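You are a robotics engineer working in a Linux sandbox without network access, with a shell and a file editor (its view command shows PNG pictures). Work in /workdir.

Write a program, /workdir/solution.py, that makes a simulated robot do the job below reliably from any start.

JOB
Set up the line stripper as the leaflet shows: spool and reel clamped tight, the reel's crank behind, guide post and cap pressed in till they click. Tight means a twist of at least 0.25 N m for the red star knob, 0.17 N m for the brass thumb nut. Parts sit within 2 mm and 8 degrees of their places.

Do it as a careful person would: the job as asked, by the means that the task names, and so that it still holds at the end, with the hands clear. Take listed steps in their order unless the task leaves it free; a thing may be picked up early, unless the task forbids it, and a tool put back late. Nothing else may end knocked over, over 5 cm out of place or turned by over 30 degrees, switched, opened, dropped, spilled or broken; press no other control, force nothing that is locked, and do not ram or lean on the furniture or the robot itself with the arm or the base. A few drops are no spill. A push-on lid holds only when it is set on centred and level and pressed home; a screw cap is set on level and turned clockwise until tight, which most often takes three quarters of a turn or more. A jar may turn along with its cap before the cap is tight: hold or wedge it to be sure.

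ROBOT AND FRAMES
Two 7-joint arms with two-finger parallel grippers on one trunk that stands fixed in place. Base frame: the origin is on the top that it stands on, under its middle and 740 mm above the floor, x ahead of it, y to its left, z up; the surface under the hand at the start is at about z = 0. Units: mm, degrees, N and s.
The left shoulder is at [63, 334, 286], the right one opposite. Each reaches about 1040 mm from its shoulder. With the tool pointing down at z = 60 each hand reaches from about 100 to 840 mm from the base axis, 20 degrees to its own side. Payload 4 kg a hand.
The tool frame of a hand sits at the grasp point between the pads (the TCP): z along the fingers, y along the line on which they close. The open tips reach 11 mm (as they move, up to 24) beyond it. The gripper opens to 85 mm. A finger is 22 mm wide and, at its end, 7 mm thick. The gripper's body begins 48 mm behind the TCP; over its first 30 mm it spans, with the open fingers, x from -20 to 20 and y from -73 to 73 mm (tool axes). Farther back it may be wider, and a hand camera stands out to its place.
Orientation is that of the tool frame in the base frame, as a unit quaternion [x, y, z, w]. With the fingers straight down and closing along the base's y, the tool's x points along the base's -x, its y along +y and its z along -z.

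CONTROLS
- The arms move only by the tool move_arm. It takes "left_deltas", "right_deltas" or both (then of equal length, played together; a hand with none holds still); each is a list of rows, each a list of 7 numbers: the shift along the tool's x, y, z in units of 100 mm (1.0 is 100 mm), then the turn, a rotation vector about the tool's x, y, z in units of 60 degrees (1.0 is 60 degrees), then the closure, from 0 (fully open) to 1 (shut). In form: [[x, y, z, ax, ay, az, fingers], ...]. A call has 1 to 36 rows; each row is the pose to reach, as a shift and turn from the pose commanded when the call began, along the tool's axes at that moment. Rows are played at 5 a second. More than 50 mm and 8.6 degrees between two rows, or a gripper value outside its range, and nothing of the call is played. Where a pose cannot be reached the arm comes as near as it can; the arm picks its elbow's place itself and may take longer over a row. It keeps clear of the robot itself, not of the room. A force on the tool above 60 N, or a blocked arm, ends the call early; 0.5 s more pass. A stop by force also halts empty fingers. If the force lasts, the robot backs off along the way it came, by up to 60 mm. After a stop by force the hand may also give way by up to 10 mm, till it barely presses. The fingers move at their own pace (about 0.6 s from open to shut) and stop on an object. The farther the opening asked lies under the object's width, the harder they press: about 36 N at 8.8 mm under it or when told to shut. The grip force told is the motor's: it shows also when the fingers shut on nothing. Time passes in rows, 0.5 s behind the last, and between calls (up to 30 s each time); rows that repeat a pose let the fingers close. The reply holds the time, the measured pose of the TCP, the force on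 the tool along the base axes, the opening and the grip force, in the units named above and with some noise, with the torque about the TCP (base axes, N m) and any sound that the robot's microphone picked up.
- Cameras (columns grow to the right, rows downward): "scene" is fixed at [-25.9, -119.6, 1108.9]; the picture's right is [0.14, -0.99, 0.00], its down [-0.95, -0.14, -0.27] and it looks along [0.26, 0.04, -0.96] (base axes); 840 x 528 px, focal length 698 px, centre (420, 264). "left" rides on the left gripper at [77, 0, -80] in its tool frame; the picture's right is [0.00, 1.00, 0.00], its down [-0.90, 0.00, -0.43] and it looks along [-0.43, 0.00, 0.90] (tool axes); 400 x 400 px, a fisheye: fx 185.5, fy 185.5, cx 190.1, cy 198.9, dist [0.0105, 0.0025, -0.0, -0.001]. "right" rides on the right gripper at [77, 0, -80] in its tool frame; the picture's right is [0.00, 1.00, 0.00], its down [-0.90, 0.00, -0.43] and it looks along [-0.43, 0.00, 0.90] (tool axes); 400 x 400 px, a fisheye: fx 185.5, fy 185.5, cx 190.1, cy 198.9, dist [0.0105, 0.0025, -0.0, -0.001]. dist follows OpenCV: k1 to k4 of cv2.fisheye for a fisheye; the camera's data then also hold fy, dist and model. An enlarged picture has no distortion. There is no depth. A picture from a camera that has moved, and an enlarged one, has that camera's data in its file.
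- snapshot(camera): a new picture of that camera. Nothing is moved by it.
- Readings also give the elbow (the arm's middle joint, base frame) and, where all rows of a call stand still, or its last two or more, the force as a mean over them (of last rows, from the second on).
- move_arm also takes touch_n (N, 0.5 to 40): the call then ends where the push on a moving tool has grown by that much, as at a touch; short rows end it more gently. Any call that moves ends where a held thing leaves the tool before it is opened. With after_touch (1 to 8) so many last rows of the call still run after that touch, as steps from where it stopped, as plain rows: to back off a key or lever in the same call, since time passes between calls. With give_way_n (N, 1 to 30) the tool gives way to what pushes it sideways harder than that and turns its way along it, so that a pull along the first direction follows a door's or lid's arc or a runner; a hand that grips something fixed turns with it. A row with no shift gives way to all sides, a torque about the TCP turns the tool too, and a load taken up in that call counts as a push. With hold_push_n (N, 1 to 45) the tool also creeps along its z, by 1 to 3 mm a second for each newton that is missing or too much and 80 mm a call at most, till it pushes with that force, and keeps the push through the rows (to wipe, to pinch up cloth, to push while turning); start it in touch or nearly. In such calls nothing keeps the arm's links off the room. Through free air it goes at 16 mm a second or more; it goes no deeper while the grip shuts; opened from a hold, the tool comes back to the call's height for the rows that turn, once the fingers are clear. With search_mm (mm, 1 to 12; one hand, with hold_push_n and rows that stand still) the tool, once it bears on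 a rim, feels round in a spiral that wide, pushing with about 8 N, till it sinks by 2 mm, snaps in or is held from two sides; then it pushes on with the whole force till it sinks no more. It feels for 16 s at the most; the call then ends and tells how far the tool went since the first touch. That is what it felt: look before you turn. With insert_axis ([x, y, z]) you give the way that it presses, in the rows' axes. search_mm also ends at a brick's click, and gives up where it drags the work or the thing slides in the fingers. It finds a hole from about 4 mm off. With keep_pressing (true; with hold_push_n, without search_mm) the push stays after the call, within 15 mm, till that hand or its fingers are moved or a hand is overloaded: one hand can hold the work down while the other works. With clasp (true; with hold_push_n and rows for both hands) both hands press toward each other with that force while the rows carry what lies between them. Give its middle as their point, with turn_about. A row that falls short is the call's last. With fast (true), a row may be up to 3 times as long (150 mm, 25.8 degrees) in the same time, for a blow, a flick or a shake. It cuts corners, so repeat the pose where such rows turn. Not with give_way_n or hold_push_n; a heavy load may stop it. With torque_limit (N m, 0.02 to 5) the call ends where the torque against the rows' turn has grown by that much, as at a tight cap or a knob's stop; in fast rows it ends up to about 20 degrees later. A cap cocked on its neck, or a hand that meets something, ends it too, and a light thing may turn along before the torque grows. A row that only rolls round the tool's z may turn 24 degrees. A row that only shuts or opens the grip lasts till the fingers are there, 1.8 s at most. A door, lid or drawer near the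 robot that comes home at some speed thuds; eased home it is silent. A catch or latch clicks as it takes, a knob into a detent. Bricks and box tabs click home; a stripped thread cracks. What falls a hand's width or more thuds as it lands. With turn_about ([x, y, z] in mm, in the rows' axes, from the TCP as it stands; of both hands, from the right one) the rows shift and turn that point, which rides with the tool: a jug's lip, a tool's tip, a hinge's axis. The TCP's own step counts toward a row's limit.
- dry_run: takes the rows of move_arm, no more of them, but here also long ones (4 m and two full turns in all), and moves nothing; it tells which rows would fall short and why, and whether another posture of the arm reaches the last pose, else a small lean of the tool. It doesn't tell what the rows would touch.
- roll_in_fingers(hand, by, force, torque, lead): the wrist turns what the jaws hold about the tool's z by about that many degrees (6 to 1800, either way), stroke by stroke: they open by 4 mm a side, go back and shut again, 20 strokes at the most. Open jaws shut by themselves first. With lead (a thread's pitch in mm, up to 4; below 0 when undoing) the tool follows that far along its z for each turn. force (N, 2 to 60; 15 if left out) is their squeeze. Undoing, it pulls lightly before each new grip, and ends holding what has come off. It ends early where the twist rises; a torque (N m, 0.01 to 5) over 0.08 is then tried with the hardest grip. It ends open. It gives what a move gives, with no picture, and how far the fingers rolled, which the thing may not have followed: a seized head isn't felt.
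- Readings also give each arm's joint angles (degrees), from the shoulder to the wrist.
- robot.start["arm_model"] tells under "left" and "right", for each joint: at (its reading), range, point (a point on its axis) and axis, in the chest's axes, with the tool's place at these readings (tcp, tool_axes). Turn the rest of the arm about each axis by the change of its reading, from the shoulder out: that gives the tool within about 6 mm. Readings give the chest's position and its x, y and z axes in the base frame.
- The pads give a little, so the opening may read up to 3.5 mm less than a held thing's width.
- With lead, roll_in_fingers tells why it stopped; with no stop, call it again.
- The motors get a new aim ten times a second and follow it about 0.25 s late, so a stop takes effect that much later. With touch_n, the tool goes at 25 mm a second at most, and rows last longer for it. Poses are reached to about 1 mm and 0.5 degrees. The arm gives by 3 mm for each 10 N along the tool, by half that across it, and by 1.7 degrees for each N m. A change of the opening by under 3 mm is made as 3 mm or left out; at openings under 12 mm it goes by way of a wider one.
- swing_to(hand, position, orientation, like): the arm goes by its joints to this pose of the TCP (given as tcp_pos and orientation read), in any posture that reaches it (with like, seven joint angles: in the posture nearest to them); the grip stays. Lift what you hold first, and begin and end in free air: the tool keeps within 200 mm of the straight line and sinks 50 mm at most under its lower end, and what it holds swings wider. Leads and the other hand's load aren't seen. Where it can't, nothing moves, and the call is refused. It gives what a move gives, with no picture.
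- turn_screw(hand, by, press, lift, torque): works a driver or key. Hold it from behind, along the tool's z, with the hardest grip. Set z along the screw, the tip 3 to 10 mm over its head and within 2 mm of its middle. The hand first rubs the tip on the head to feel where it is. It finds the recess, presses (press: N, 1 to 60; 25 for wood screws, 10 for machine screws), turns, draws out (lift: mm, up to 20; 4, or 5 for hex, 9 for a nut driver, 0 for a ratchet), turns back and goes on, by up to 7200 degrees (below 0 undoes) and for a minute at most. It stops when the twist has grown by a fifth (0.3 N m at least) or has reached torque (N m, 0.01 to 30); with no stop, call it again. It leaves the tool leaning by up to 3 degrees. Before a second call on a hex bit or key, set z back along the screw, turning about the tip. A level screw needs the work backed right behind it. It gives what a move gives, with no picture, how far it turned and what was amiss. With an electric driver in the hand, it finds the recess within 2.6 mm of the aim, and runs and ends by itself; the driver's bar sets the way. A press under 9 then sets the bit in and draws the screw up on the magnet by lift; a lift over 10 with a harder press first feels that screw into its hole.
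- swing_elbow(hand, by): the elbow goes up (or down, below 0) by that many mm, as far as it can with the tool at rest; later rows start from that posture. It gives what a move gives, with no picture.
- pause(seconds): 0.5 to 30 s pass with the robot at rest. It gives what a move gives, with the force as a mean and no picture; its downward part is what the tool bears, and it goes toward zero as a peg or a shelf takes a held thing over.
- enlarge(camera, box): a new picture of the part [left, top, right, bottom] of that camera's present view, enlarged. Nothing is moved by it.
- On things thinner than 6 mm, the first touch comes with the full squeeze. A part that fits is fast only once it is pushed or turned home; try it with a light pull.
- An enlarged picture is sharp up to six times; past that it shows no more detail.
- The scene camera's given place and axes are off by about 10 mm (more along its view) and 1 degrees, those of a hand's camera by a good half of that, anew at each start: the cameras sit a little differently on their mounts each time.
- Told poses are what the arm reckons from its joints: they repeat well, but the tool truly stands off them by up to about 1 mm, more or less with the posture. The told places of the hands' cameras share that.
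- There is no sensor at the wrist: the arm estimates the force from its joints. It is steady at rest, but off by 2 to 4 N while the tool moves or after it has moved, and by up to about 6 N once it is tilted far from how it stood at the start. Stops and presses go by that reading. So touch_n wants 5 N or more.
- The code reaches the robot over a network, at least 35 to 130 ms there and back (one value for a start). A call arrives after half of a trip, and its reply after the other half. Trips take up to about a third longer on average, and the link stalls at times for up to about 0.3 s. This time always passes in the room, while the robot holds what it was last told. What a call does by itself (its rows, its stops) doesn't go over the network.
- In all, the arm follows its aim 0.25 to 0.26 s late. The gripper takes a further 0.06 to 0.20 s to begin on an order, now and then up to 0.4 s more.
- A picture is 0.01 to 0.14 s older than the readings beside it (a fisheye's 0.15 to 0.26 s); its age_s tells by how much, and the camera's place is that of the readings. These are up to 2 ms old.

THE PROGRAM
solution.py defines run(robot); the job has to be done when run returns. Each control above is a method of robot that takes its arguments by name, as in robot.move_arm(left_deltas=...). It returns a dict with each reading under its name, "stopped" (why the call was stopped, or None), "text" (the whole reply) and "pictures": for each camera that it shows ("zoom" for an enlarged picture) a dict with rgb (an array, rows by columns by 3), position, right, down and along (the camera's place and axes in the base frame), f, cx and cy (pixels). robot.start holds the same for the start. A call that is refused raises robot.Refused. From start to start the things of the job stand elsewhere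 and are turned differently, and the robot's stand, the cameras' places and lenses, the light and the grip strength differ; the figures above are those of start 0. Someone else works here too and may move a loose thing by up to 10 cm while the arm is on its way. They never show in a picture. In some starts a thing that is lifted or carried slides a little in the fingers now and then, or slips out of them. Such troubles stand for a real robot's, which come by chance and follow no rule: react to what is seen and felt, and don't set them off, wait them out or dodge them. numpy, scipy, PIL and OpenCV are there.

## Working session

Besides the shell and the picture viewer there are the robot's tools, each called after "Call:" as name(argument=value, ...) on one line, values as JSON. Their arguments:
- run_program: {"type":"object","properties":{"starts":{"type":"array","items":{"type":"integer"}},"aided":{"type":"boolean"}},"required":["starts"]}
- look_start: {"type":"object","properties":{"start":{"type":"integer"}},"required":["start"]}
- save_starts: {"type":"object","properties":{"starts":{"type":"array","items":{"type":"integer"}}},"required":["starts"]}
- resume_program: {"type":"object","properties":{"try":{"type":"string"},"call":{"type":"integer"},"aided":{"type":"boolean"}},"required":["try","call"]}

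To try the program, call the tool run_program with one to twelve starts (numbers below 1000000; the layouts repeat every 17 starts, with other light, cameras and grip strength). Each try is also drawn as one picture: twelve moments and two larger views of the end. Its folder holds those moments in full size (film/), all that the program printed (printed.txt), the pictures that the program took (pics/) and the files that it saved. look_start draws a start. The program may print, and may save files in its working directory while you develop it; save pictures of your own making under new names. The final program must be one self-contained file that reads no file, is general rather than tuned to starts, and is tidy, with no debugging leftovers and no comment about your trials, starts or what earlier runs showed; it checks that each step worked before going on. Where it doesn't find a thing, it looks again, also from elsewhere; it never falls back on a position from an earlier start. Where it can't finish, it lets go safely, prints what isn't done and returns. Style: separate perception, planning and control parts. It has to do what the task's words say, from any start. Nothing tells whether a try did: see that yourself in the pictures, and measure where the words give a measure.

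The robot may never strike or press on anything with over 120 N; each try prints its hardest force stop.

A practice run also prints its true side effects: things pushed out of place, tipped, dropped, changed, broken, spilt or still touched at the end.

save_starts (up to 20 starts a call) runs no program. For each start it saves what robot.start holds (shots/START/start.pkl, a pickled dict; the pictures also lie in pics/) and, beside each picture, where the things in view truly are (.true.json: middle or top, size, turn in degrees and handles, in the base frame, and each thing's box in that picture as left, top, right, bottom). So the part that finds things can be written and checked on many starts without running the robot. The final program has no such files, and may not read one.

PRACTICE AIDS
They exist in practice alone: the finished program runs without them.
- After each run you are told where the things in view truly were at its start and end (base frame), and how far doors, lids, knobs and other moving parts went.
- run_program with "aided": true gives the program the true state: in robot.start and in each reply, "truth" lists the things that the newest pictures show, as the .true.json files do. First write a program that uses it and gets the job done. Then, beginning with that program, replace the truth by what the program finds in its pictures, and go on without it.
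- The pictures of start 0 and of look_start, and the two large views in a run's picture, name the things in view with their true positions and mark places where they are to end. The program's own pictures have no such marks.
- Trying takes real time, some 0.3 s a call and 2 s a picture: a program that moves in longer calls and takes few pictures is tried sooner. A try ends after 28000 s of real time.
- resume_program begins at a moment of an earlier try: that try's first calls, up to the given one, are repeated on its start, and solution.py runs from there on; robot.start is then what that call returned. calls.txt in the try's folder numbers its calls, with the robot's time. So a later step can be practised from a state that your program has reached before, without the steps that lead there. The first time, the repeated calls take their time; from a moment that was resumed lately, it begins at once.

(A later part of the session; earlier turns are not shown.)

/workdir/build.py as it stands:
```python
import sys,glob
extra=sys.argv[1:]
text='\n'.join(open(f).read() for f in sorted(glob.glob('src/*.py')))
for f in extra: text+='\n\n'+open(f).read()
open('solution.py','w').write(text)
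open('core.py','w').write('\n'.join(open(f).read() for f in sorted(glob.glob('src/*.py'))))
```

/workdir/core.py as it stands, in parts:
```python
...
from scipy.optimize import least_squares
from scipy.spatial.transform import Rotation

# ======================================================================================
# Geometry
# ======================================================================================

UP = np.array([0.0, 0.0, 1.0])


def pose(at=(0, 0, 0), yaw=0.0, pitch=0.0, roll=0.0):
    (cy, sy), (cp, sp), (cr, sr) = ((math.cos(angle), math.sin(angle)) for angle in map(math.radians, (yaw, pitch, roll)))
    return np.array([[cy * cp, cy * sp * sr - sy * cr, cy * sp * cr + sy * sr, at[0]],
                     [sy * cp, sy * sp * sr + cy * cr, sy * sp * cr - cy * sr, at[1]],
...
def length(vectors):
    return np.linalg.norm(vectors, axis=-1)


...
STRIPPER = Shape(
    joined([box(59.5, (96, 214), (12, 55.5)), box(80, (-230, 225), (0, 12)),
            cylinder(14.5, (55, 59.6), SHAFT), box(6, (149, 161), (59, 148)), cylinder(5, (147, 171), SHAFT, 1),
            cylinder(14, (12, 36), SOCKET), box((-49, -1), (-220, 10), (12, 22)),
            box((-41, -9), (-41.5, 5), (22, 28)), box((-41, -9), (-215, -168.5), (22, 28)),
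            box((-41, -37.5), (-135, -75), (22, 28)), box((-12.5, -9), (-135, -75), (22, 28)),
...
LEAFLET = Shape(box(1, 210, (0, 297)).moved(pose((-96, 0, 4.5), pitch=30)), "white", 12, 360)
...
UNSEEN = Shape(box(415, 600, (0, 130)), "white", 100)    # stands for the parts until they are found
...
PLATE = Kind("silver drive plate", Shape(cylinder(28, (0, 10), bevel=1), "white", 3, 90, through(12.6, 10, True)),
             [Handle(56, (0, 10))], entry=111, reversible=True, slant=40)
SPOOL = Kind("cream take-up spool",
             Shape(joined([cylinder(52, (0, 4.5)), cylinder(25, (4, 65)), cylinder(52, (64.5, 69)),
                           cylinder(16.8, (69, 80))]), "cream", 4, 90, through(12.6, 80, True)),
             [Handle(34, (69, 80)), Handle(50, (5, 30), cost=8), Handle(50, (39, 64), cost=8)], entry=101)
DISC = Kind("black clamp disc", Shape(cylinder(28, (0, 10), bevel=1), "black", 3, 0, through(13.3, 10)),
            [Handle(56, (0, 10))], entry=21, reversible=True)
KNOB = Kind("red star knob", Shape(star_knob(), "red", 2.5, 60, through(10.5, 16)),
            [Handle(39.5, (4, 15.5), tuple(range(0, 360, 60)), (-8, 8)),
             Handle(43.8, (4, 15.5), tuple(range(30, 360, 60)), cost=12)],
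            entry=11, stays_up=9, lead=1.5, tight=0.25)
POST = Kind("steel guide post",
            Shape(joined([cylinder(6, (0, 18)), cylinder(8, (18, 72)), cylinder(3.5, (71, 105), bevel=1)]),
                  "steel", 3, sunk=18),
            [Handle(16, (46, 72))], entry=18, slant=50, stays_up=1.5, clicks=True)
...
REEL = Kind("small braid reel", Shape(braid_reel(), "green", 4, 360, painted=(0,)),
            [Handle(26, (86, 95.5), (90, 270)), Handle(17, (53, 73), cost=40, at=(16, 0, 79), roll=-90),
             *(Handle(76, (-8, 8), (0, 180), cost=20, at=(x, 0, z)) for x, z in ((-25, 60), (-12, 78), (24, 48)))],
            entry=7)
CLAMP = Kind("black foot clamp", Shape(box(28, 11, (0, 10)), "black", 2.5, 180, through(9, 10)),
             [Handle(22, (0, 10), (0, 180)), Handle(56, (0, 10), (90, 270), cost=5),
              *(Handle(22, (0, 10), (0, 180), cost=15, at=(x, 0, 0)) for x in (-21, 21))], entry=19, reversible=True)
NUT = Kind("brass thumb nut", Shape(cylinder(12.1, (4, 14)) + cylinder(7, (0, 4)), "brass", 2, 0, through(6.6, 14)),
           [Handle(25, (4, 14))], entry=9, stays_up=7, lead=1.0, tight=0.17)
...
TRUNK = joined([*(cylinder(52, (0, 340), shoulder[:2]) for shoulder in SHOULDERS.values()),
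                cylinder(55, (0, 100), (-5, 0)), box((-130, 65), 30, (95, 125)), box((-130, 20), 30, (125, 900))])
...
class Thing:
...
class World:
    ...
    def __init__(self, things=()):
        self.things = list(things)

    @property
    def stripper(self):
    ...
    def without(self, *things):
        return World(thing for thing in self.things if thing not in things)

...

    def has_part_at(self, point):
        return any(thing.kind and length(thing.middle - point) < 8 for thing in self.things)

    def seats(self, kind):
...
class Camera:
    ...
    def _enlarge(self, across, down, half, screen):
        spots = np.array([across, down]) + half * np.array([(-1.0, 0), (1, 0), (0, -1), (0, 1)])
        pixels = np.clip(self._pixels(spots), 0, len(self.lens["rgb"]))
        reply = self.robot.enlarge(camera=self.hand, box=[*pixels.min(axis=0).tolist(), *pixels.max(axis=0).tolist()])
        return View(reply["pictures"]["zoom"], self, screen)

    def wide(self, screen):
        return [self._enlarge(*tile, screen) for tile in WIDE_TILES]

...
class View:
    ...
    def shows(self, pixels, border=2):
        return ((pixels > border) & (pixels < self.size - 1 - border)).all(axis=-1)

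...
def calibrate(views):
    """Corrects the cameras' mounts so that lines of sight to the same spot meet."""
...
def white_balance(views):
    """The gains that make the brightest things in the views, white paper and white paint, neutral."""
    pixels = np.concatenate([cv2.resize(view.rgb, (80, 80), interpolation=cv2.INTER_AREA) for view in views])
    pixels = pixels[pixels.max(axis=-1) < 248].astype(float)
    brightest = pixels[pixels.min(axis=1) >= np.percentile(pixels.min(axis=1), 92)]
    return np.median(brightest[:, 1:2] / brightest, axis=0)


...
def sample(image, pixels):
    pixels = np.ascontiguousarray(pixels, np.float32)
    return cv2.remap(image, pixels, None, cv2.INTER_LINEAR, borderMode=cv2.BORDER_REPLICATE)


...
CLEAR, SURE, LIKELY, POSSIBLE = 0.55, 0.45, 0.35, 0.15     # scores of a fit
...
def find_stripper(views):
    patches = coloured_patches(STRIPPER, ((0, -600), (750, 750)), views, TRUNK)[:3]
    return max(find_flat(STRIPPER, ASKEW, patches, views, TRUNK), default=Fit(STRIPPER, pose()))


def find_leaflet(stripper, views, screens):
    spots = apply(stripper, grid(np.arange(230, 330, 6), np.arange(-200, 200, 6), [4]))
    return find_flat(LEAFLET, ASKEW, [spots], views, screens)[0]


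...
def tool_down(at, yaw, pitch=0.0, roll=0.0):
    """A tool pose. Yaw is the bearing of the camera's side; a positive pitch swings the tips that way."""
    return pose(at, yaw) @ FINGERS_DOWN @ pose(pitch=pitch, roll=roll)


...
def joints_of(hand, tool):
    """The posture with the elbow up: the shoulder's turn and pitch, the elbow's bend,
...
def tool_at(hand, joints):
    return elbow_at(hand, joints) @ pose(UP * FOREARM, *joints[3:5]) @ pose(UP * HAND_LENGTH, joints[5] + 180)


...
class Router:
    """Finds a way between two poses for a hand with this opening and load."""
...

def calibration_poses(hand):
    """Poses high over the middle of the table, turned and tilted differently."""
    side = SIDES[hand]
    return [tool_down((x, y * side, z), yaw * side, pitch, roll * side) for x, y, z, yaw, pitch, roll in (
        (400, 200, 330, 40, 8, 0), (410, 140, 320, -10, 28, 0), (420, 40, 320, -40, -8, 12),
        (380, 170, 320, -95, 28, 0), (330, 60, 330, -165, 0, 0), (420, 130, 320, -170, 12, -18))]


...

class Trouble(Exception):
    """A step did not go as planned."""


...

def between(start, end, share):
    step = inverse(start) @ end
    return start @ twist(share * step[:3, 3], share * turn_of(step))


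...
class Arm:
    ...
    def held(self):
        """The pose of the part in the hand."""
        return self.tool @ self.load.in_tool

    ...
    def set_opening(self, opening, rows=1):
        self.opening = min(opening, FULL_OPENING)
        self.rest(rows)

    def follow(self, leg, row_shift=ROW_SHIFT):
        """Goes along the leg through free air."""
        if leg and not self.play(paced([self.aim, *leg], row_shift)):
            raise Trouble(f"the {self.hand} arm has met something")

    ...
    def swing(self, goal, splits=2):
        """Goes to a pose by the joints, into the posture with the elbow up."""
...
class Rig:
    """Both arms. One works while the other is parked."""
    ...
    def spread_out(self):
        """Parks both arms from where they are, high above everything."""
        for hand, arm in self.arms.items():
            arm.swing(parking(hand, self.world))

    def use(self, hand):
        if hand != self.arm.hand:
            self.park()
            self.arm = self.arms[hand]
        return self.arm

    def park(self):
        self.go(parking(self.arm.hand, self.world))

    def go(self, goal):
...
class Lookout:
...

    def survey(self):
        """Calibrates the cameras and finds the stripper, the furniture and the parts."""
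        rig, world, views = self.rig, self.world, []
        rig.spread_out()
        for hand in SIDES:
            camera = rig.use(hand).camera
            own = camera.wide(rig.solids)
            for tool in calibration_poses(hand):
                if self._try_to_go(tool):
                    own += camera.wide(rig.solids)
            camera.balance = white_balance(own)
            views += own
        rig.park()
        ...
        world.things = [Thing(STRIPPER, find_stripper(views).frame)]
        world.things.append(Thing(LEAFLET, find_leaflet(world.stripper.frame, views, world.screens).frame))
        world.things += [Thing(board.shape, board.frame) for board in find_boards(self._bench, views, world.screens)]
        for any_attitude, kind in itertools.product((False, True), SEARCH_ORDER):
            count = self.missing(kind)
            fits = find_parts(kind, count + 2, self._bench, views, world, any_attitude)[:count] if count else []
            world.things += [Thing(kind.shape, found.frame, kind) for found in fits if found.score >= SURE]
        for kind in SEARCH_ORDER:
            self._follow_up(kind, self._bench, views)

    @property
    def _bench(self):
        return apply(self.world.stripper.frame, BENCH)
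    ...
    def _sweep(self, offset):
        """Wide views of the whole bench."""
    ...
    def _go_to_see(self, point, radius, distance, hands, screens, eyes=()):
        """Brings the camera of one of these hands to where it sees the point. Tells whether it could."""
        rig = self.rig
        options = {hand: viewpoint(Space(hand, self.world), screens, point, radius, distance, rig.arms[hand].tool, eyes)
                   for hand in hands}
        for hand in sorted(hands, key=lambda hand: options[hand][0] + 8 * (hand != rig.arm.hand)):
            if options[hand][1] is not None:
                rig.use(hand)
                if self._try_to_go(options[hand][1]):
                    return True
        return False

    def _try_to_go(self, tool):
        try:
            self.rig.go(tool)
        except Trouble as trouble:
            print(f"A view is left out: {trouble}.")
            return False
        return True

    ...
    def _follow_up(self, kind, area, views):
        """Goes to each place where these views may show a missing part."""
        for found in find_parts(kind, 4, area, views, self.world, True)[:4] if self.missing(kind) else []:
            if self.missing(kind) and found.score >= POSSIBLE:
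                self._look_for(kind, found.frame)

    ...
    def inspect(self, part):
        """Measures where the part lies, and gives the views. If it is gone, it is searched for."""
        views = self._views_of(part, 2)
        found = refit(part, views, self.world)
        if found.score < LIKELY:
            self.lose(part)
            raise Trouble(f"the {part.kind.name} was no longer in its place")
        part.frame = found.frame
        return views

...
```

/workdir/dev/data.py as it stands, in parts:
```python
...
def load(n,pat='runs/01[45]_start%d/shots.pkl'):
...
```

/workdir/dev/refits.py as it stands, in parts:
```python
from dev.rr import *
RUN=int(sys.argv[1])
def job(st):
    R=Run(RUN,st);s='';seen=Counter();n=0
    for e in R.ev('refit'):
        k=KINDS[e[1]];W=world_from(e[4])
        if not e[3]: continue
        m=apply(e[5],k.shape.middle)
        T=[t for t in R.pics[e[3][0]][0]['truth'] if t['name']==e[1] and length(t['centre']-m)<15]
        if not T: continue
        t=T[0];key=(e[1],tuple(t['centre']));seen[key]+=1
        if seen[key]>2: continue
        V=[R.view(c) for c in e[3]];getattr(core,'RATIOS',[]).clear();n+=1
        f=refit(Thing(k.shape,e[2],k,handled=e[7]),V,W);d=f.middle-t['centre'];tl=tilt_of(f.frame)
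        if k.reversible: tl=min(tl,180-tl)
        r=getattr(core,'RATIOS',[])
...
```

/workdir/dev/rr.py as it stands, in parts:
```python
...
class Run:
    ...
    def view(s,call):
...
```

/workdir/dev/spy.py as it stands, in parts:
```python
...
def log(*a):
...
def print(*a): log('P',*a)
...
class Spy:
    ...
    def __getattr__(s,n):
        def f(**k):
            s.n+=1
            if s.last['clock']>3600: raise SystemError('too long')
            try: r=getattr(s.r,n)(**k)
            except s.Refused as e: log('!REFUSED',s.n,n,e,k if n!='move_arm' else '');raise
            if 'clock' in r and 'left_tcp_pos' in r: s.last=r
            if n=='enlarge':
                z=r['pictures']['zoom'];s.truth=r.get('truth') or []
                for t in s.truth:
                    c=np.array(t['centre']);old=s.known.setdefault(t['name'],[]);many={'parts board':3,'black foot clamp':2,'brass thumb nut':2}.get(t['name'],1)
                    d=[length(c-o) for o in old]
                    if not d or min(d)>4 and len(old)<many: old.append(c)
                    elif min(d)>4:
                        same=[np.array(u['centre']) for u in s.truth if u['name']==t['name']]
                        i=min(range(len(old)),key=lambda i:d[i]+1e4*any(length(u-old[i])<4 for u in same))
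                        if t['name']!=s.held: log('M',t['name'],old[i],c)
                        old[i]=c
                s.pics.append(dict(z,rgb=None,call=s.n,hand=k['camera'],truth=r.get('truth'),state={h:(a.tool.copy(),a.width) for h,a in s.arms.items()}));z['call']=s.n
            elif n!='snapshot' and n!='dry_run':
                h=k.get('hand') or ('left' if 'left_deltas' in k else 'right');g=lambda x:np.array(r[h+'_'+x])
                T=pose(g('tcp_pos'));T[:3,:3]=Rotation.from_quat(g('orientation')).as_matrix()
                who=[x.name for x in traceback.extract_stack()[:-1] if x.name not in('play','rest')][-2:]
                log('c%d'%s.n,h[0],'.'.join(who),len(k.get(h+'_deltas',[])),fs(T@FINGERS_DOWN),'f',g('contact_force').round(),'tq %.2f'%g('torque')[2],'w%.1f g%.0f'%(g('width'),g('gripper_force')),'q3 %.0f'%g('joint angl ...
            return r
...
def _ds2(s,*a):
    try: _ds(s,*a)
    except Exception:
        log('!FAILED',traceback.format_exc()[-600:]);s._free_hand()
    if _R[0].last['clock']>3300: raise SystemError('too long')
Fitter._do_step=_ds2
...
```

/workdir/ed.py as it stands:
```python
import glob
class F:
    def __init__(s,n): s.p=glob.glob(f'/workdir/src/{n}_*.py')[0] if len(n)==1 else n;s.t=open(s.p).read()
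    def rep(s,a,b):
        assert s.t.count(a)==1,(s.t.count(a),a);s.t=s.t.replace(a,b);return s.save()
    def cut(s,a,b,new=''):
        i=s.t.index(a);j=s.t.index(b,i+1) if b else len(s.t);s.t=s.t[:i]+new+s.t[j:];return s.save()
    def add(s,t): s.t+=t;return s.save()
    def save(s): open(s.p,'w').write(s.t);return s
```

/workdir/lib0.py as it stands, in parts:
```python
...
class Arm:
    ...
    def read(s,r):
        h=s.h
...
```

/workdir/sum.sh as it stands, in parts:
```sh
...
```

```bash
cd /workdir && cat > tmp/e.py <<'EOF'
from ed import F
F('h').cut('''    def survey(self):''','''        rig.spread_out()
        views += self._sweep((0, 0, 0))''','''    def _first_look(self):
        """Looks from high above until the stripper shows. Gives its pose and the views."""
        rig, views = self.rig, []
        rig.spread_out()
        for aside in (0, 120):
            for hand, arm in rig.arms.items():
                views += arm.camera.wide(rig.solids)
                for tool in calibration_poses(hand, aside):
                    if self._try_to_go(hand, tool):
                        views += arm.camera.wide(rig.solids)
                arm.camera.balance = white_balance([view for view in views if view.camera is arm.camera])
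                rig.park()
            calibrate(views)
            stripper = find_stripper(views)
            if stripper.score >= POSSIBLE:
                return stripper.frame, views
        raise Trouble("the stripper is not to be seen")

    def survey(self):
        """Calibrates the cameras and finds the stripper, the furniture and the parts."""
        rig, world = self.rig, self.world
        stripper, views = self._first_look()
        world.things = [Thing(STRIPPER, stripper), Thing(UNSEEN, stripper)]
        world.things.append(Thing(LEAFLET, find_leaflet(stripper, views, TRUNK + world.stripper.solids).frame))
''').cut('''        for hand in sorted(hands, key=lambda hand: options''','''        except Trouble as trouble:
            print(f"A view is''','''        hands = sorted(hands, key=lambda hand: options[hand][0] + 8 * (hand != rig.arm.hand))
        return any(self._try_to_go(hand, options[hand][1]) for hand in hands if options[hand][1] is not None)

    def _try_to_go(self, hand, tool):
        try:
            self.rig.use(hand)
            self.rig.go(tool)
''').rep('''        if found.score < LIKELY:
            self.lose(part)
''','''        if len(part.missed) >= 4:
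            self.world.mirages = [part.middle]
        if len(part.missed) >= 4 or found.score < LIKELY:
            self.lose(part)
''').rep('''                self._follow_up(kind, self._bench, views)

    def lose(''','''                self._follow_up(kind, self._bench, views)
                self.world.mirages = []

    def lose(''').rep('''"""Measures where the part lies, and gives the views. If it is gone, it is searched for."""''','''"""Measures where the part lies, and gives the views.
        If it is gone, or the fingers keep missing it, it is searched for."""''')
F('b').rep('''        self.things = list(things)
''','''        self.things = list(things)
        self.mirages = []       # places where a part seemed to lie, but the fingers found none
''').rep('''    def has_part_at(self, point):
        return any(thing.kind and length(thing.middle - point) < 8 for thing in self.things)
''','''    def accounts_for(self, point):
        places = self.mirages + [thing.middle for thing in self.things if thing.kind]
        return any(length(place - point) < 8 for place in places)
''')
F('h').rep('has_part_at','accounts_for');F('d').rep('has_part_at','accounts_for')
F('e').rep('def calibration_poses(hand):','def calibration_poses(hand, aside):').rep('''    return [tool_down((x, y * side, z), yaw * side, pitch, roll * side) for x, y, z, yaw, pitch, roll in (
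        (400, 200, 330, 40, 8, 0), (410, 140, 320, -10, 28, 0), (420, 40, 320, -40, -8, 12),
        (380, 170, 320, -95, 28, 0), (330, 60, 330, -165, 0, 0), (420, 130, 320, -170, 12, -18))]
''','''    stations = ((400, 200, 330, 40, 8, 0), (410, 140, 320, -10, 28, 0), (420, 40, 320, -40, -8, 12),
                (380, 170, 320, -95, 28, 0), (330, 60, 330, -165, 0, 0), (420, 130, 320, -170, 12, -18))
    return [tool_down((x, (y + aside) * side, z), yaw * side, pitch, roll * side)
            for x, y, z, yaw, pitch, roll in stations]
''')
F('c').rep('''        reply = self.robot.enlarge(camera=self.hand, box=[*pixels.min(axis=0).tolist(), *pixels.max(axis=0).tolist()])
''','''        try:
            reply = self.robot.enlarge(camera=self.hand, box=np.r_[pixels.min(axis=0), pixels.max(axis=0)].tolist())
        except self.robot.Refused as refusal:
            raise Trouble(f"the {self.hand} camera gives no picture: {refusal}") from refusal
''')
F('g').cut('class Trouble','def between')
F('a').rep('''from scipy.spatial.transform import Rotation

''','''from scipy.spatial.transform import Rotation


class Trouble(Exception):
    """A step did not go as planned."""


class Dropped(Trouble):
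    """The part has left the hand."""


''')
open('dev/dropper.py','w').write('''
import random
_DROP={REEL:1,SPOOL:random.random()<.6}
for _k in random.sample([PLATE,DISC,KNOB,POST,CLAMP,NUT,KNOB,POST,CLAMP,NUT],3): _DROP[_k]=1
_go=Rig.go
def _go2(s,goal):
    arm=s.arm
    if arm.load and _DROP.get(arm.load.part.kind):
        _DROP[arm.load.part.kind]=0
        route=Router(arm.hand,s.world.without(arm.load.part),arm.width,arm.load,arm.aim,goal).route()
        u=random.random()*1.5
        if u<1: arm.follow(route.up[1:int(1+u*len(route.up))])
        else:
            arm.follow(route.up[1:]);a,b=joints_of(arm.hand,arm.aim),joints_of(arm.hand,route.across[0]);arm.swing(tool_at(arm.hand,a+(b-a)*(u-1)*1.6))
        log('P DROP',arm.held[:3,3].round())
        arm.set_opening(arm.width+9,rows=3);arm.set_opening(0,rows=2)
    _go(s,goal)
Rig.go=_go2
''')
F('dev/spy.py').rep("s.last['clock']>3600","s.last['clock']>4300").rep("['clock']>3300","['clock']>4000")
EOF
PYTHONPATH=. python3 tmp/e.py; timeout 500 ./py dev/refits.py 22 34 40 42 47; cat > dev/lint.py <<'EOF'
import ast,builtins,sys,re
src=open('core.py').read();t=ast.parse(src)
defined=set(dir(builtins))
for n in ast.walk(t):
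    if isinstance(n,(ast.FunctionDef,ast.ClassDef)): defined.add(n.name)
    elif isinstance(n,ast.Name) and isinstance(n.ctx,ast.Store): defined.add(n.id)
    elif isinstance(n,ast.arg): defined.add(n.arg)
    elif isinstance(n,ast.alias): defined.add(n.asname or n.name)
    elif isinstance(n,ast.ExceptHandler) and n.name: defined.add(n.name)
print('undefined',{n.id for n in ast.walk(t) if isinstance(n,ast.Name)}-defined)
print('unused',[d for d in defined-set(dir(builtins)) if len(re.findall(r'\b'+d+r'\b',src))<2])
print('long',[i+1 for i,l in enumerate(src.split('\n')) if len(l)>120],'lines',src.count('\n'))
EOF
./py dev/lint.py
```

```text
34 393 roller z22 d[ 0.4 0.6 -0. ] t0/180 s0.72 [] a54
34 415 roller z101 d[-0.2 0.7 0.1] t0/180 s0.74 [] a54
34: 31 fits
40 196 spool z110 d[-1.8 0.4 0.5] t0/0 s0.59 [] a49
40 316 post z65 d[-1.6 0.6 0. ] t0/0 s0.58 [] a43
40 358 roller z22 d[-1.8 0.3 0. ] t0/0 s0.74 [] a42
40 382 roller z101 d[-1.3 1.1 0.7] t0/0 s0.67 [] a66
40 388 cap z18 d[-1.6 1. -0.5] t0/0 s0.78 [] a44
40: 29 fits
42 102 plate z17 d[0.5 1.6 0. ] t0/0 s0.61 [] a53
42 328 roller z20 d[0.4 1.6 0. ] t0/0 s0.75 [] a47
42 355 cap z8 d[ 1.9 1.5 -0.5] t0/0 s0.80 [] a48
42 465 clamp z15 d[2.8 0.1 0. ] t0/0 s0.58 [] a53
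42 549 nut z19 d[ 1.6 -0.2 0. ] t0/0 s0.76 [] a49
42 627 nut z45 d[1.1 0.2 1.5] t0/0 s0.67 [] a49
42: 29 fits
47 596 clamp z5 d[-1.3 0.9 0. ] t0/0 s0.61 [] a65
47 826 nut z45 d[0.6 0.1 1.5] t0/0 s0.68 [] a50
47: 32 fits
undefined set()
unused ['__add__', 'run', '__iter__', '__lt__']
long [34, 712, 1122, 1285, 1323, 1335, 1606, 1649, 2158, 2165, 2361] lines 2382
```

```bash
cd /workdir
python3 build.py dev/spy.py dev/dropper.py
```

```text
(no output)
```

Call:
run_program(starts=[52,53,54,55,58,60,63,65], aided=true)

```text
start 52: the program ran to its end; ended at 2200 s after 954 calls; force stops 0; side effects: none; picture: runs/023_start52/film.png
truly, at the start (base frame, mm): silver drive plate middle [170.0, 388.0, 5.0], turned -46.0 degrees; cream take-up spool middle [455.0, 438.0, 50.0], turned -2.0 degrees; black clamp disc middle [78.0, 506.0, 5.0], turned 41.0 degrees; brass guide roller middle [440.0, 234.0, 10.0], turned 68.0 degrees; small braid reel middle [453.0, -232.0, 59.0], turned -58.0 degrees; black foot clamp middle [350.0, -263.0, 15.0], turned -58.0 degrees; black foot clamp middle [413.0, -339.0, 15.0], turned 125.0 degrees; red star knob middle [303.0, 419.0, 18.0], turned 167.0 degrees; steel guide post middle [415.0, 145.0, 65.0], turned -91.0 degrees; blue roller cap middle [408.0, 4.0, 18.0], turned -71.0 degrees; brass thumb nut middle [184.0, 96.0, 7.0], turned -94.0 degrees; brass thumb nut middle [162.0, -291.0, 7.0], turned -96.0 degrees; leaflet middle [594.0, 100.0, 133.0], turned -90.0 degrees; parts board middle [413.0, 75.0, 15.0], turned -91.0 degrees; parts board middle [410.0, -282.0, 8.0], turned -58.0 degrees; parts board middle [377.0, 507.0, 5.0], turned -98.0 degrees
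truly, at the end (base frame, mm): silver drive plate middle [285.0, 255.0, 65.0], turned 0.0 degrees; cream take-up spool middle [285.0, 255.0, 110.0], turned -1.0 degrees; black clamp disc middle [285.0, 255.0, 155.0], turned 68.0 degrees; brass guide roller middle [330.0, 150.0, 101.0], turned 61.0 degrees; small braid reel middle [277.0, -5.0, 71.0], turned -91.0 degrees; black foot clamp middle [260.0, 77.0, 33.0], turned -91.0 degrees; black foot clamp middle [260.0, -87.0, 33.0], turned 91.0 degrees; red star knob middle [285.0, 255.0, 168.0], turned 52.0 degrees; steel guide post middle [330.0, 150.0, 71.0], turned -70.0 degrees; blue roller cap middle [330.0, 150.0, 120.0], turned -86.0 degrees; brass thumb nut middle [260.0, 77.0, 45.0], turned -118.0 degrees; brass thumb nut middle [260.0, -87.0, 45.0], turned -93.0 degrees; parts board middle [377.0, 507.0, 5.0], turned -98.0 degrees; parts board middle [410.0, -282.0, 8.0], turned -58.0 degrees; rinse bottle middle [413.0, 790.0, 52.0], turned -90.0 degrees

start 53: the program ran to its end; ended at 4049 s after 2024 calls; force stops 0; side effects: none; picture: runs/023_start53/film.png
truly, at the start (base frame, mm): silver drive plate middle [232.0, 308.0, 15.0], turned -18.0 degrees; cream take-up spool middle [412.0, 307.0, 48.0], turned -13.0 degrees; black clamp disc middle [292.0, 468.0, 15.0], turned -21.0 degrees; brass guide roller middle [418.0, -214.0, 10.0], turned 42.0 degrees; small braid reel middle [568.0, -356.0, 59.0], turned 123.0 degrees; black foot clamp middle [429.0, -317.0, 15.0], turned -91.0 degrees; black foot clamp middle [428.0, -413.0, 15.0], turned -91.0 degrees; red star knob middle [457.0, 471.0, 10.0], turned 47.0 degrees; steel guide post middle [435.0, 70.0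, 65.0], turned -90.0 degrees; blue roller cap middle [406.0, -160.0, 8.0], turned -58.0 degrees; brass thumb nut middle [320.0, -245.0, 7.0], turned -13.0 degrees; brass thumb nut middle [313.0, -93.0, 19.0], turned -124.0 degrees; leaflet middle [588.0, -22.0, 133.0], turned -93.0 degrees; parts board middle [470.0, -366.0, 8.0], turned -91.0 degrees; parts board middle [435.0, 0.0, 15.0], turned -90.0 degrees
truly, at the end (base frame, mm): silver drive plate middle [285.0, 155.0, 65.0], turned 3.0 degrees; cream take-up spool middle [285.0, 156.0, 110.0], turned 0.0 degrees; black clamp disc middle [285.0, 155.0, 155.0], turned -66.0 degrees; brass guide roller middle [330.0, 50.0, 101.0], turned 99.0 degrees; small braid reel middle [515.0, -279.0, 48.0], turned -150.0 degrees; black foot clamp middle [260.0, -187.0, 33.0], turned -90.0 degrees; black foot clamp middle [260.0, -22.0, 33.0], turned -90.0 degrees; red star knob middle [285.0, 155.0, 168.0], turned 171.0 degrees; steel guide post middle [330.0, 50.0, 71.0], turned -94.0 degrees; blue roller cap middle [330.0, 50.0, 120.0], turned -60.0 degrees; brass thumb nut middle [320.0, -245.0, 7.0], turned -13.0 degrees; brass thumb nut middle [260.0, -23.0, 45.0], turned -106.0 degrees; parts board middle [435.0, 0.0, 15.0], turned -90.0 degrees; leaflet middle [600.0, -8.0, 133.0], turned -91.0 degrees; parts board middle [331.0, 404.0, 5.0], turned -74.0 degrees; rinse bottle middle [413.0, 690.0, 52.0], turned -90.0 degrees

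start 54: the program ran to its end; ended at 2499 s after 1064 calls; force stops 0; side effects: none; picture: runs/023_start54/film.png
truly, at the start (base frame, mm): silver drive plate middle [343.0, 205.0, 14.0], turned -77.0 degrees; cream take-up spool middle [460.0, 256.0, 50.0], turned 101.0 degrees; black clamp disc middle [144.0, 73.0, 5.0], turned 148.0 degrees; brass guide roller middle [431.0, 136.0, 10.0], turned 65.0 degrees; small braid reel middle [472.0, -436.0, 59.0], turned -94.0 degrees; black foot clamp middle [369.0, -401.0, 15.0], turned -94.0 degrees; black foot clamp middle [362.0, -497.0, 15.0], turned -94.0 degrees; red star knob middle [277.0, 462.0, 8.0], turned 27.0 degrees; steel guide post middle [412.0, 37.0, 65.0], turned -85.0 degrees; blue roller cap middle [445.0, -167.0, 8.0], turned 130.0 degrees; brass thumb nut middle [337.0, -337.0, 9.0], turned -27.0 degrees; brass thumb nut middle [173.0, -457.0, 7.0], turned 144.0 degrees; parts board middle [419.0, -33.0, 15.0], turned -85.0 degrees; leaflet middle [585.0, -75.0, 133.0], turned -89.0 degrees; parts board middle [408.0, -452.0, 8.0], turned -94.0 degrees; parts board middle [360.0, 310.0, 5.0], turned -90.0 degrees
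truly, at the end (base frame, mm): silver drive plate middle [285.0, 105.0, 65.0], turned -90.0 degrees; cream take-up spool middle [285.0, 106.0, 110.0], turned 90.0 degrees; black clamp disc middle [285.0, 106.0, 155.0], turned -167.0 degrees; brass guide roller middle [330.0, 1.0, 101.0], turned 65.0 degrees; small braid reel middle [278.0, -154.0, 71.0], turned -90.0 degrees; black foot clamp middle [260.0, -72.0, 33.0], turned -91.0 degrees; black foot clamp middle [260.0, -237.0, 33.0], turned -90.0 degrees; red star knob middle [285.0, 105.0, 168.0], turned -22.0 degrees; steel guide post middle [330.0, 0.0, 71.0], turned -157.0 degrees; blue roller cap middle [330.0, 0.0, 120.0], turned -108.0 degrees; brass thumb nut middle [260.0, -73.0, 45.0], turned 140.0 degrees; brass thumb nut middle [260.0, -237.0, 45.0], turned 115.0 degrees; rinse bottle middle [413.0, 640.0, 52.0], turned -90.0 degrees; parts board middle [408.0, -452.0, 8.0], turned -94.0 degrees; washer tin middle [341.0, 630.0, 21.0], turned -90.0 degrees; parts board middle [360.0, 310.0, 5.0], turned -90.0 degrees

start 55: the program ran to its end; ended at 2511 s after 1082 calls; force stops 0; side effects: none; picture: runs/023_start55/film.png
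truly, at the start (base frame, mm): silver drive plate middle [179.0, -99.0, 11.0], turned 126.0 degrees; cream take-up spool middle [295.0, 153.0, 50.0], turned -22.0 degrees; black clamp disc middle [118.0, 126.0, 15.0], turned -137.0 degrees; brass guide roller middle [180.0, -299.0, 15.0], turned 91.0 degrees; small braid reel middle [527.0, -537.0, 59.0], turned 34.0 degrees; black foot clamp middle [382.0, -511.0, 15.0], turned -88.0 degrees; black foot clamp middle [368.0, -594.0, 15.0], turned -10.0 degrees; red star knob middle [571.0, 92.0, 8.0], turned -62.0 degrees; steel guide post middle [444.0, -34.0, 65.0], turned -90.0 degrees; blue roller cap middle [439.0, -174.0, 18.0], turned -70.0 degrees; brass thumb nut middle [191.0, -683.0, 7.0], turned -13.0 degrees; brass thumb nut middle [306.0, -699.0, 7.0], turned 72.0 degrees; parts board middle [426.0, -557.0, 8.0], turned -88.0 degrees; leaflet middle [591.0, -195.0, 133.0], turned -90.0 degrees; parts board middle [443.0, -104.0, 15.0], turned -90.0 degrees
truly, at the end (base frame, mm): silver drive plate middle [285.0, -45.0, 65.0], turned 90.0 degrees; cream take-up spool middle [285.0, -45.0, 110.0], turned 0.0 degrees; black clamp disc middle [285.0, -44.0, 155.0], turned 113.0 degrees; brass guide roller middle [330.0, -150.0, 101.0], turned 157.0 degrees; small braid reel middle [277.0, -304.0, 71.0], turned -90.0 degrees; black foot clamp middle [260.0, -222.0, 33.0], turned -90.0 degrees; black foot clamp middle [260.0, -387.0, 33.0], turned -85.0 degrees; red star knob middle [285.0, -45.0, 168.0], turned -65.0 degrees; steel guide post middle [330.0, -150.0, 71.0], turned -108.0 degrees; blue roller cap middle [330.0, -150.0, 120.0], turned -39.0 degrees; brass thumb nut middle [260.0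, -223.0, 45.0], turned 30.0 degrees; brass thumb nut middle [260.0, -387.0, 45.0], turned 52.0 degrees; rinse bottle middle [413.0, 490.0, 52.0], turned -90.0 degrees; washer tin middle [341.0, 480.0, 21.0], turned -90.0 degrees; grease tub middle [341.0, 565.0, 24.0], turned -90.0 degrees; oil bottle middle [413.0, 575.0, 35.0], turned -90.0 degrees

start 58: the program ran to its end; ended at 2608 s after 1133 calls; force stops 0; side effects: none; picture: runs/023_start58/film.png
truly, at the start (base frame, mm): silver drive plate middle [376.0, 39.0, 14.0], turned -83.0 degrees; cream take-up spool middle [442.0, 206.0, 50.0], turned -27.0 degrees; black clamp disc middle [513.0, 312.0, 15.0], turned 121.0 degrees; brass guide roller middle [106.0, -162.0, 10.0], turned -177.0 degrees; small braid reel middle [330.0, -526.0, 59.0], turned -115.0 degrees; black foot clamp middle [247.0, -456.0, 15.0], turned -115.0 degrees; black foot clamp middle [206.0, -543.0, 15.0], turned -115.0 degrees; red star knob middle [62.0, 103.0, 8.0], turned 171.0 degrees; steel guide post middle [455.0, -93.0, 65.0], turned -92.0 degrees; blue roller cap middle [431.0, -250.0, 18.0], turned -172.0 degrees; brass thumb nut middle [141.0, -558.0, 17.0], turned -108.0 degrees; brass thumb nut middle [182.0, -495.0, 17.0], turned -130.0 degrees; leaflet middle [598.0, -97.0, 133.0], turned -90.0 degrees; parts board middle [453.0, -163.0, 15.0], turned -92.0 degrees; parts board middle [264.0, -517.0, 8.0], turned -115.0 degrees
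truly, at the end (base frame, mm): silver drive plate middle [285.0, 55.0, 65.0], turned -179.0 degrees; cream take-up spool middle [285.0, 55.0, 110.0], turned 85.0 degrees; black clamp disc middle [286.0, 55.0, 155.0], turned 106.0 degrees; brass guide roller middle [330.0, -50.0, 101.0], turned -177.0 degrees; small braid reel middle [278.0, -205.0, 71.0], turned -91.0 degrees; black foot clamp middle [261.0, -123.0, 33.0], turned 90.0 degrees; black foot clamp middle [260.0, -287.0, 33.0], turned 90.0 degrees; red star knob middle [285.0, 55.0, 168.0], turned 111.0 degrees; steel guide post middle [330.0, -50.0, 71.0], turned -79.0 degrees; blue roller cap middle [330.0, -50.0, 120.0], turned -127.0 degrees; brass thumb nut middle [260.0, -287.0, 45.0], turned 16.0 degrees; brass thumb nut middle [260.0, -123.0, 45.0], turned 177.0 degrees; rinse bottle middle [413.0, 590.0, 52.0], turned -90.0 degrees; washer tin middle [341.0, 580.0, 21.0], turned -90.0 degrees; parts board middle [264.0, -517.0, 8.0], turned -115.0 degrees

start 60: the program ran to its end; ended at 2376 s after 1007 calls; force stops 0; side effects: none; picture: runs/023_start60/film.png
truly, at the start (base frame, mm): silver drive plate middle [35.0, 154.0, 5.0], turned -140.0 degrees; cream take-up spool middle [505.0, 296.0, 50.0], turned -108.0 degrees; black clamp disc middle [300.0, 303.0, 15.0], turned -108.0 degrees; brass guide roller middle [450.0, -334.0, 10.0], turned 170.0 degrees; small braid reel middle [497.0, -448.0, 59.0], turned -87.0 degrees; black foot clamp middle [343.0, -447.0, 15.0], turned -82.0 degrees; black foot clamp middle [351.0, -524.0, 15.0], turned -16.0 degrees; red star knob middle [424.0, 105.0, 8.0], turned 21.0 degrees; steel guide post middle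 [432.0, -107.0, 65.0], turned -93.0 degrees; blue roller cap middle [421.0, -247.0, 18.0], turned -73.0 degrees; brass thumb nut middle [175.0, -433.0, 7.0], turned 139.0 degrees; brass thumb nut middle [430.0, -580.0, 17.0], turned 153.0 degrees; leaflet middle [586.0, -117.0, 133.0], turned -88.0 degrees; parts board middle [428.0, -177.0, 15.0], turned -93.0 degrees; parts board middle [391.0, -488.0, 8.0], turned -82.0 degrees
truly, at the end (base frame, mm): cream take-up spool middle [285.0, 55.0, 110.0], turned -180.0 degrees; black clamp disc middle [285.0, 56.0, 155.0], turned -140.0 degrees; brass guide roller middle [330.0, -50.0, 101.0], turned -130.0 degrees; small braid reel middle [277.0, -204.0, 71.0], turned -90.0 degrees; black foot clamp middle [260.0, -123.0, 33.0], turned -90.0 degrees; black foot clamp middle [260.0, -286.0, 33.0], turned 91.0 degrees; red star knob middle [285.0, 55.0, 168.0], turned -129.0 degrees; steel guide post middle [330.0, -50.0, 71.0], turned -93.0 degrees; blue roller cap middle [330.0, -50.0, 120.0], turned -13.0 degrees; brass thumb nut middle [260.0, -123.0, 45.0], turned -121.0 degrees; brass thumb nut middle [260.0, -287.0, 45.0], turned 139.0 degrees; rinse bottle middle [413.0, 590.0, 52.0], turned -90.0 degrees; washer tin middle [341.0, 580.0, 21.0], turned -90.0 degrees; parts board middle [391.0, -488.0, 8.0], turned -82.0 degrees

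start 63: the program ran to its end; ended at 2351 s after 1044 calls; force stops 0; side effects: none; picture: runs/023_start63/film.png
truly, at the start (base frame, mm): silver drive plate middle [289.0, -160.0, 17.0], turned -13.0 degrees; cream take-up spool middle [507.0, 120.0, 50.0], turned 178.0 degrees; black clamp disc middle [328.0, 255.0, 15.0], turned 77.0 degrees; brass guide roller middle [335.0, -266.0, 22.0], turned 34.0 degrees; small braid reel middle [306.0, -559.0, 59.0], turned -61.0 degrees; black foot clamp middle [200.0, -584.0, 15.0], turned -61.0 degrees; black foot clamp middle [246.0, -669.0, 15.0], turned -61.0 degrees; red star knob middle [146.0, 18.0, 8.0], turned -72.0 degrees; steel guide post middle [428.0, -152.0, 65.0], turned -93.0 degrees; blue roller cap middle [427.0, -362.0, 8.0], turned -32.0 degrees; brass thumb nut middle [188.0, -397.0, 7.0], turned 171.0 degrees; brass thumb nut middle [382.0, -385.0, 7.0], turned -61.0 degrees; leaflet middle [591.0, -300.0, 133.0], turned -92.0 degrees; parts board middle [260.0, -606.0, 8.0], turned -61.0 degrees; parts board middle [424.0, -222.0, 15.0], turned -93.0 degrees; parts board middle [410.0, 157.0, 5.0], turned -96.0 degrees
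truly, at the end (base frame, mm): silver drive plate middle [285.0, -45.0, 65.0], turned 0.0 degrees; cream take-up spool middle [285.0, -45.0, 110.0], turned 180.0 degrees; black clamp disc middle [285.0, -45.0, 155.0], turned 62.0 degrees; brass guide roller middle [330.0, -150.0, 101.0], turned 64.0 degrees; small braid reel middle [277.0, -304.0, 71.0], turned -90.0 degrees; black foot clamp middle [260.0, -224.0, 33.0], turned 90.0 degrees; black foot clamp middle [260.0, -387.0, 33.0], turned 91.0 degrees; red star knob middle [285.0, -45.0, 168.0], turned 50.0 degrees; steel guide post middle [330.0, -150.0, 71.0], turned -105.0 degrees; blue roller cap middle [330.0, -150.0, 120.0], turned 13.0 degrees; brass thumb nut middle [260.0, -387.0, 45.0], turned -177.0 degrees; brass thumb nut middle [260.0, -223.0, 45.0], turned 3.0 degrees; rinse bottle middle [413.0, 490.0, 52.0], turned -90.0 degrees; washer tin middle [341.0, 480.0, 21.0], turned -90.0 degrees; grease tub middle [341.0, 565.0, 24.0], turned -90.0 degrees; oil bottle middle [413.0, 575.0, 35.0], turned -90.0 degrees

start 65: the program ran to its end; ended at 2198 s after 1011 calls; force stops 0; side effects: none; picture: runs/023_start65/film.png
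truly, at the start (base frame, mm): silver drive plate middle [246.0, 164.0, 17.0], turned 89.0 degrees; cream take-up spool middle [528.0, 421.0, 50.0], turned -128.0 degrees; black clamp disc middle [232.0, 537.0, 5.0], turned -5.0 degrees; brass guide roller middle [316.0, -45.0, 22.0], turned 124.0 degrees; small braid reel middle [351.0, -262.0, 59.0], turned 51.0 degrees; black foot clamp middle [220.0, -242.0, 15.0], turned -86.0 degrees; black foot clamp middle [226.0, -338.0, 15.0], turned -86.0 degrees; red star knob middle [393.0, 563.0, 15.0], turned 160.0 degrees; steel guide post middle [428.0, 194.0, 65.0], turned -91.0 degrees; blue roller cap middle [409.0, -61.0, 8.0], turned -162.0 degrees; brass thumb nut middle [163.0, -351.0, 17.0], turned 46.0 degrees; brass thumb nut middle [231.0, -148.0, 7.0], turned -89.0 degrees; leaflet middle [594.0, 84.0, 133.0], turned -92.0 degrees; parts board middle [426.0, 124.0, 15.0], turned -91.0 degrees; parts board middle [265.0, -287.0, 8.0], turned -86.0 degrees
truly, at the end (base frame, mm): silver drive plate middle [284.0, 256.0, 65.0], turned 90.0 degrees; cream take-up spool middle [285.0, 256.0, 110.0], turned 180.0 degrees; black clamp disc middle [285.0, 256.0, 155.0], turned -20.0 degrees; brass guide roller middle [330.0, 151.0, 101.0], turned 124.0 degrees; small braid reel middle [277.0, -4.0, 71.0], turned -90.0 degrees; black foot clamp middle [260.0, 78.0, 33.0], turned -90.0 degrees; black foot clamp middle [260.0, -87.0, 33.0], turned 90.0 degrees; red star knob middle [285.0, 255.0, 168.0], turned 50.0 degrees; steel guide post middle [330.0, 150.0, 71.0], turned -109.0 degrees; blue roller cap middle [330.0, 150.0, 120.0], turned -178.0 degrees; brass thumb nut middle [260.0, -87.0, 45.0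], turned 2.0 degrees; brass thumb nut middle [260.0, 77.0, 45.0], turned -96.0 degrees; parts board middle [265.0, -287.0, 8.0], turned -86.0 degrees; parts board middle [456.0, 467.0, 5.0], turned -79.0 degrees; rinse bottle middle [413.0, 790.0, 52.0], turned -90.0 degrees
```

```bash
cd /workdir; sh sum.sh 023 6000 | sed -E 's/\|[0-9]+ detour [0-9]+s [0-9]+ ?//g; s/\|[0-9]+ [a-z]+ has slipped out\. //g; s/\|[0-9]+ wall[^|]*//; s/\. / /g; s/\.\]/]/g' | cut -c1-1500
```

```text
== runs/023_start52
 |267 DROP [170 388 94] |400 +plate |568 +spool |627 +disc |824 tw 0.70 |833 +knob |875 DROP [415 145 37] |1024 +post |1094 +roller |1167 +cap |1215 DROP [438 -242 35] |1380 +reel |1459 +clampx2 |1566 DROP [185 96 67] |1923 tw 0.25 |1936 +nut |2153 tw 0.19 |2166 +nut |2200 The stripper is set up 
== runs/023_start53
 |261 +plate |337 +spool |400 +disc |427 DROP [454 368 83] |430 knob has slipped out.x2 |859 tw 0.43 |873 +knob |947 +post |1018 +roller |1097 +cap |1161 DROP [313 -93 37] |1345 DROP [524 -244 205] |1354 M leaflet [588 -22 133] [600 -8 133] |1748 no reel is to be seen |1949 no reel is to be seen |2172 no reel is to be seen |2389 no reel is to be seen x2 |2582 no reel is to be seen |2681 no reel is to be seen |2799 !REFUSED 1363 |2801 !REFUSED 1365 |2802 !REFUSED 1367 |2802 A view is left out: the right arm cannot get there: it found no way there; nothing moved |2881 no reel is to be seen |3086 no reel is to be seen |3194 no reel is to be seen |3404 no reel is to be seen |3605 no reel is to be seen |3710 no reel is to be seen |3710 !FAILED |3710 +reel |3737 M clamp [429 -317 15] [427 -329 15] |3741 fingers have landed on something |3744 M clamp [427 -329 15] [424 -339 15] |3769 M reel [501 -331 51] [515 -279 48] |3791 +clampx2 |4036 tw 0.28 |4049 !EXC 
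== runs/023_start54
 |252 +plate |287 DROP [461 256 59] |426 +spool |482 +disc |518 DROP [277 463 105] |915 tw 0.60 |928 +knob |964 DROP [414 36 38] |1146 +post |1209 +roller |1460 +cap |1525 DROP [443 -365 76] |1710 +reel |1781 +clampx2 |1883 DROP [338 -340 148] |2149 tw 0.22 |2162 +nut |2450 tw 0.28 |2465 +nut |2499 The stripper is set up 
== runs/023_start55
 |256 +plate |297 DROP [297 144 158] |419 +spool |464 DROP [119 125 104] x2 |602 +disc |638 fingers have missed the knob |644 M knob [571 92 8] [617 132 8] |741 knob was no longer in its place |953 tw 0.39 |966 +knob |1011 DROP [443 -33 57] |1141 +post |1200 !REFUSED 559 |1290 +roller |1376 +cap |1428 DROP [484 -447 70] |1437 M leaflet [591 -195 133] [595 -188 133] |1592 +reel |1628 DROP [382 -510 76] |1737 +clampx2 |2118 tw 0.19 |2134 +nut |2395 tw 0.33 |2402 +nut |2504 A clamp stays turned by 5 degrees |2511 The stripper is set up 
== runs/023_start58
 |211 DROP [374 39 150] |360 +plate |396 DROP [342 90 187] |405 M leaflet [598 -97 133] [602 -100 133] |665 +spool |722 +disc |764 DROP [63 103 97] |1161 tw 0.42 |1174 +knob |1221 DROP [455 -93 57] |1350 +post |1422 +roller |1507 +cap |1541 DROP [314 -519 35] |1693 +reel |1765 +clamp |1883 +clamp |2220 tw 0.14 |2223 A view is left out: the right arm has met something |2330 tw 0.21 |2345 +nut |2559 tw 0.29 |2573 +nut |2608 The stripper is set up 
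== runs/023_start60
 |266 +plate |349 +spool |407 DROP [313 236 178] |514 +disc |546 DROP [372 78 177] |660 !REFUSED 311 |925 tw 0.49 |939 +knob |1031 +post |1094 +roller |1185 +cap |1238 DROP [480 -449 35] |1411 +reel |1473 +clampx2 |1634 DROP [175 -432 73] |1987 tw 0.09 |2074 tw 0.24 |2085 +nut |2325 tw 0.21 |2341 +nut |2376 The stripper is set up 
== runs/023_start63
 |262 +plate |336 +spool |415 +disc |453 DROP [146 18 142] |572 !REFUSED 260 |863 tw 0.41 |876 +knob |966 +post |1037 +roller |1108 +cap |1164 DROP [188 -397 75] |1313 DROP [290 -568 55] |1464 +reel |1500 DROP [200 -584 135] |1613 +clamp |1706 !REFUSED 780 |1748 +clamp |1952 tw 0.24 |1962 +nut |2304 tw 0.25 |2312 +nut |2350 The stripper is set up 
== runs/023_start65
 |239 +plate |270 fingers have missed the spool |272 M spool [528 421 50] [486 488 50] |335 spool was no longer in its place |364 DROP [486 489 35] |485 +spool |543 +disc |580 DROP [393 560 33] |861 tw 0.66 |869 +knob |905 DROP [380 168 58] |1095 +post |1148 +roller |1233 +cap |1277 DROP [362 -199 75] |1482 +reel x2 |1551 +clampx2 |1881 tw 0.23 |1897 +nut |2158 tw 0.22 |2172 +nut |2198 The stripper is set up 
```

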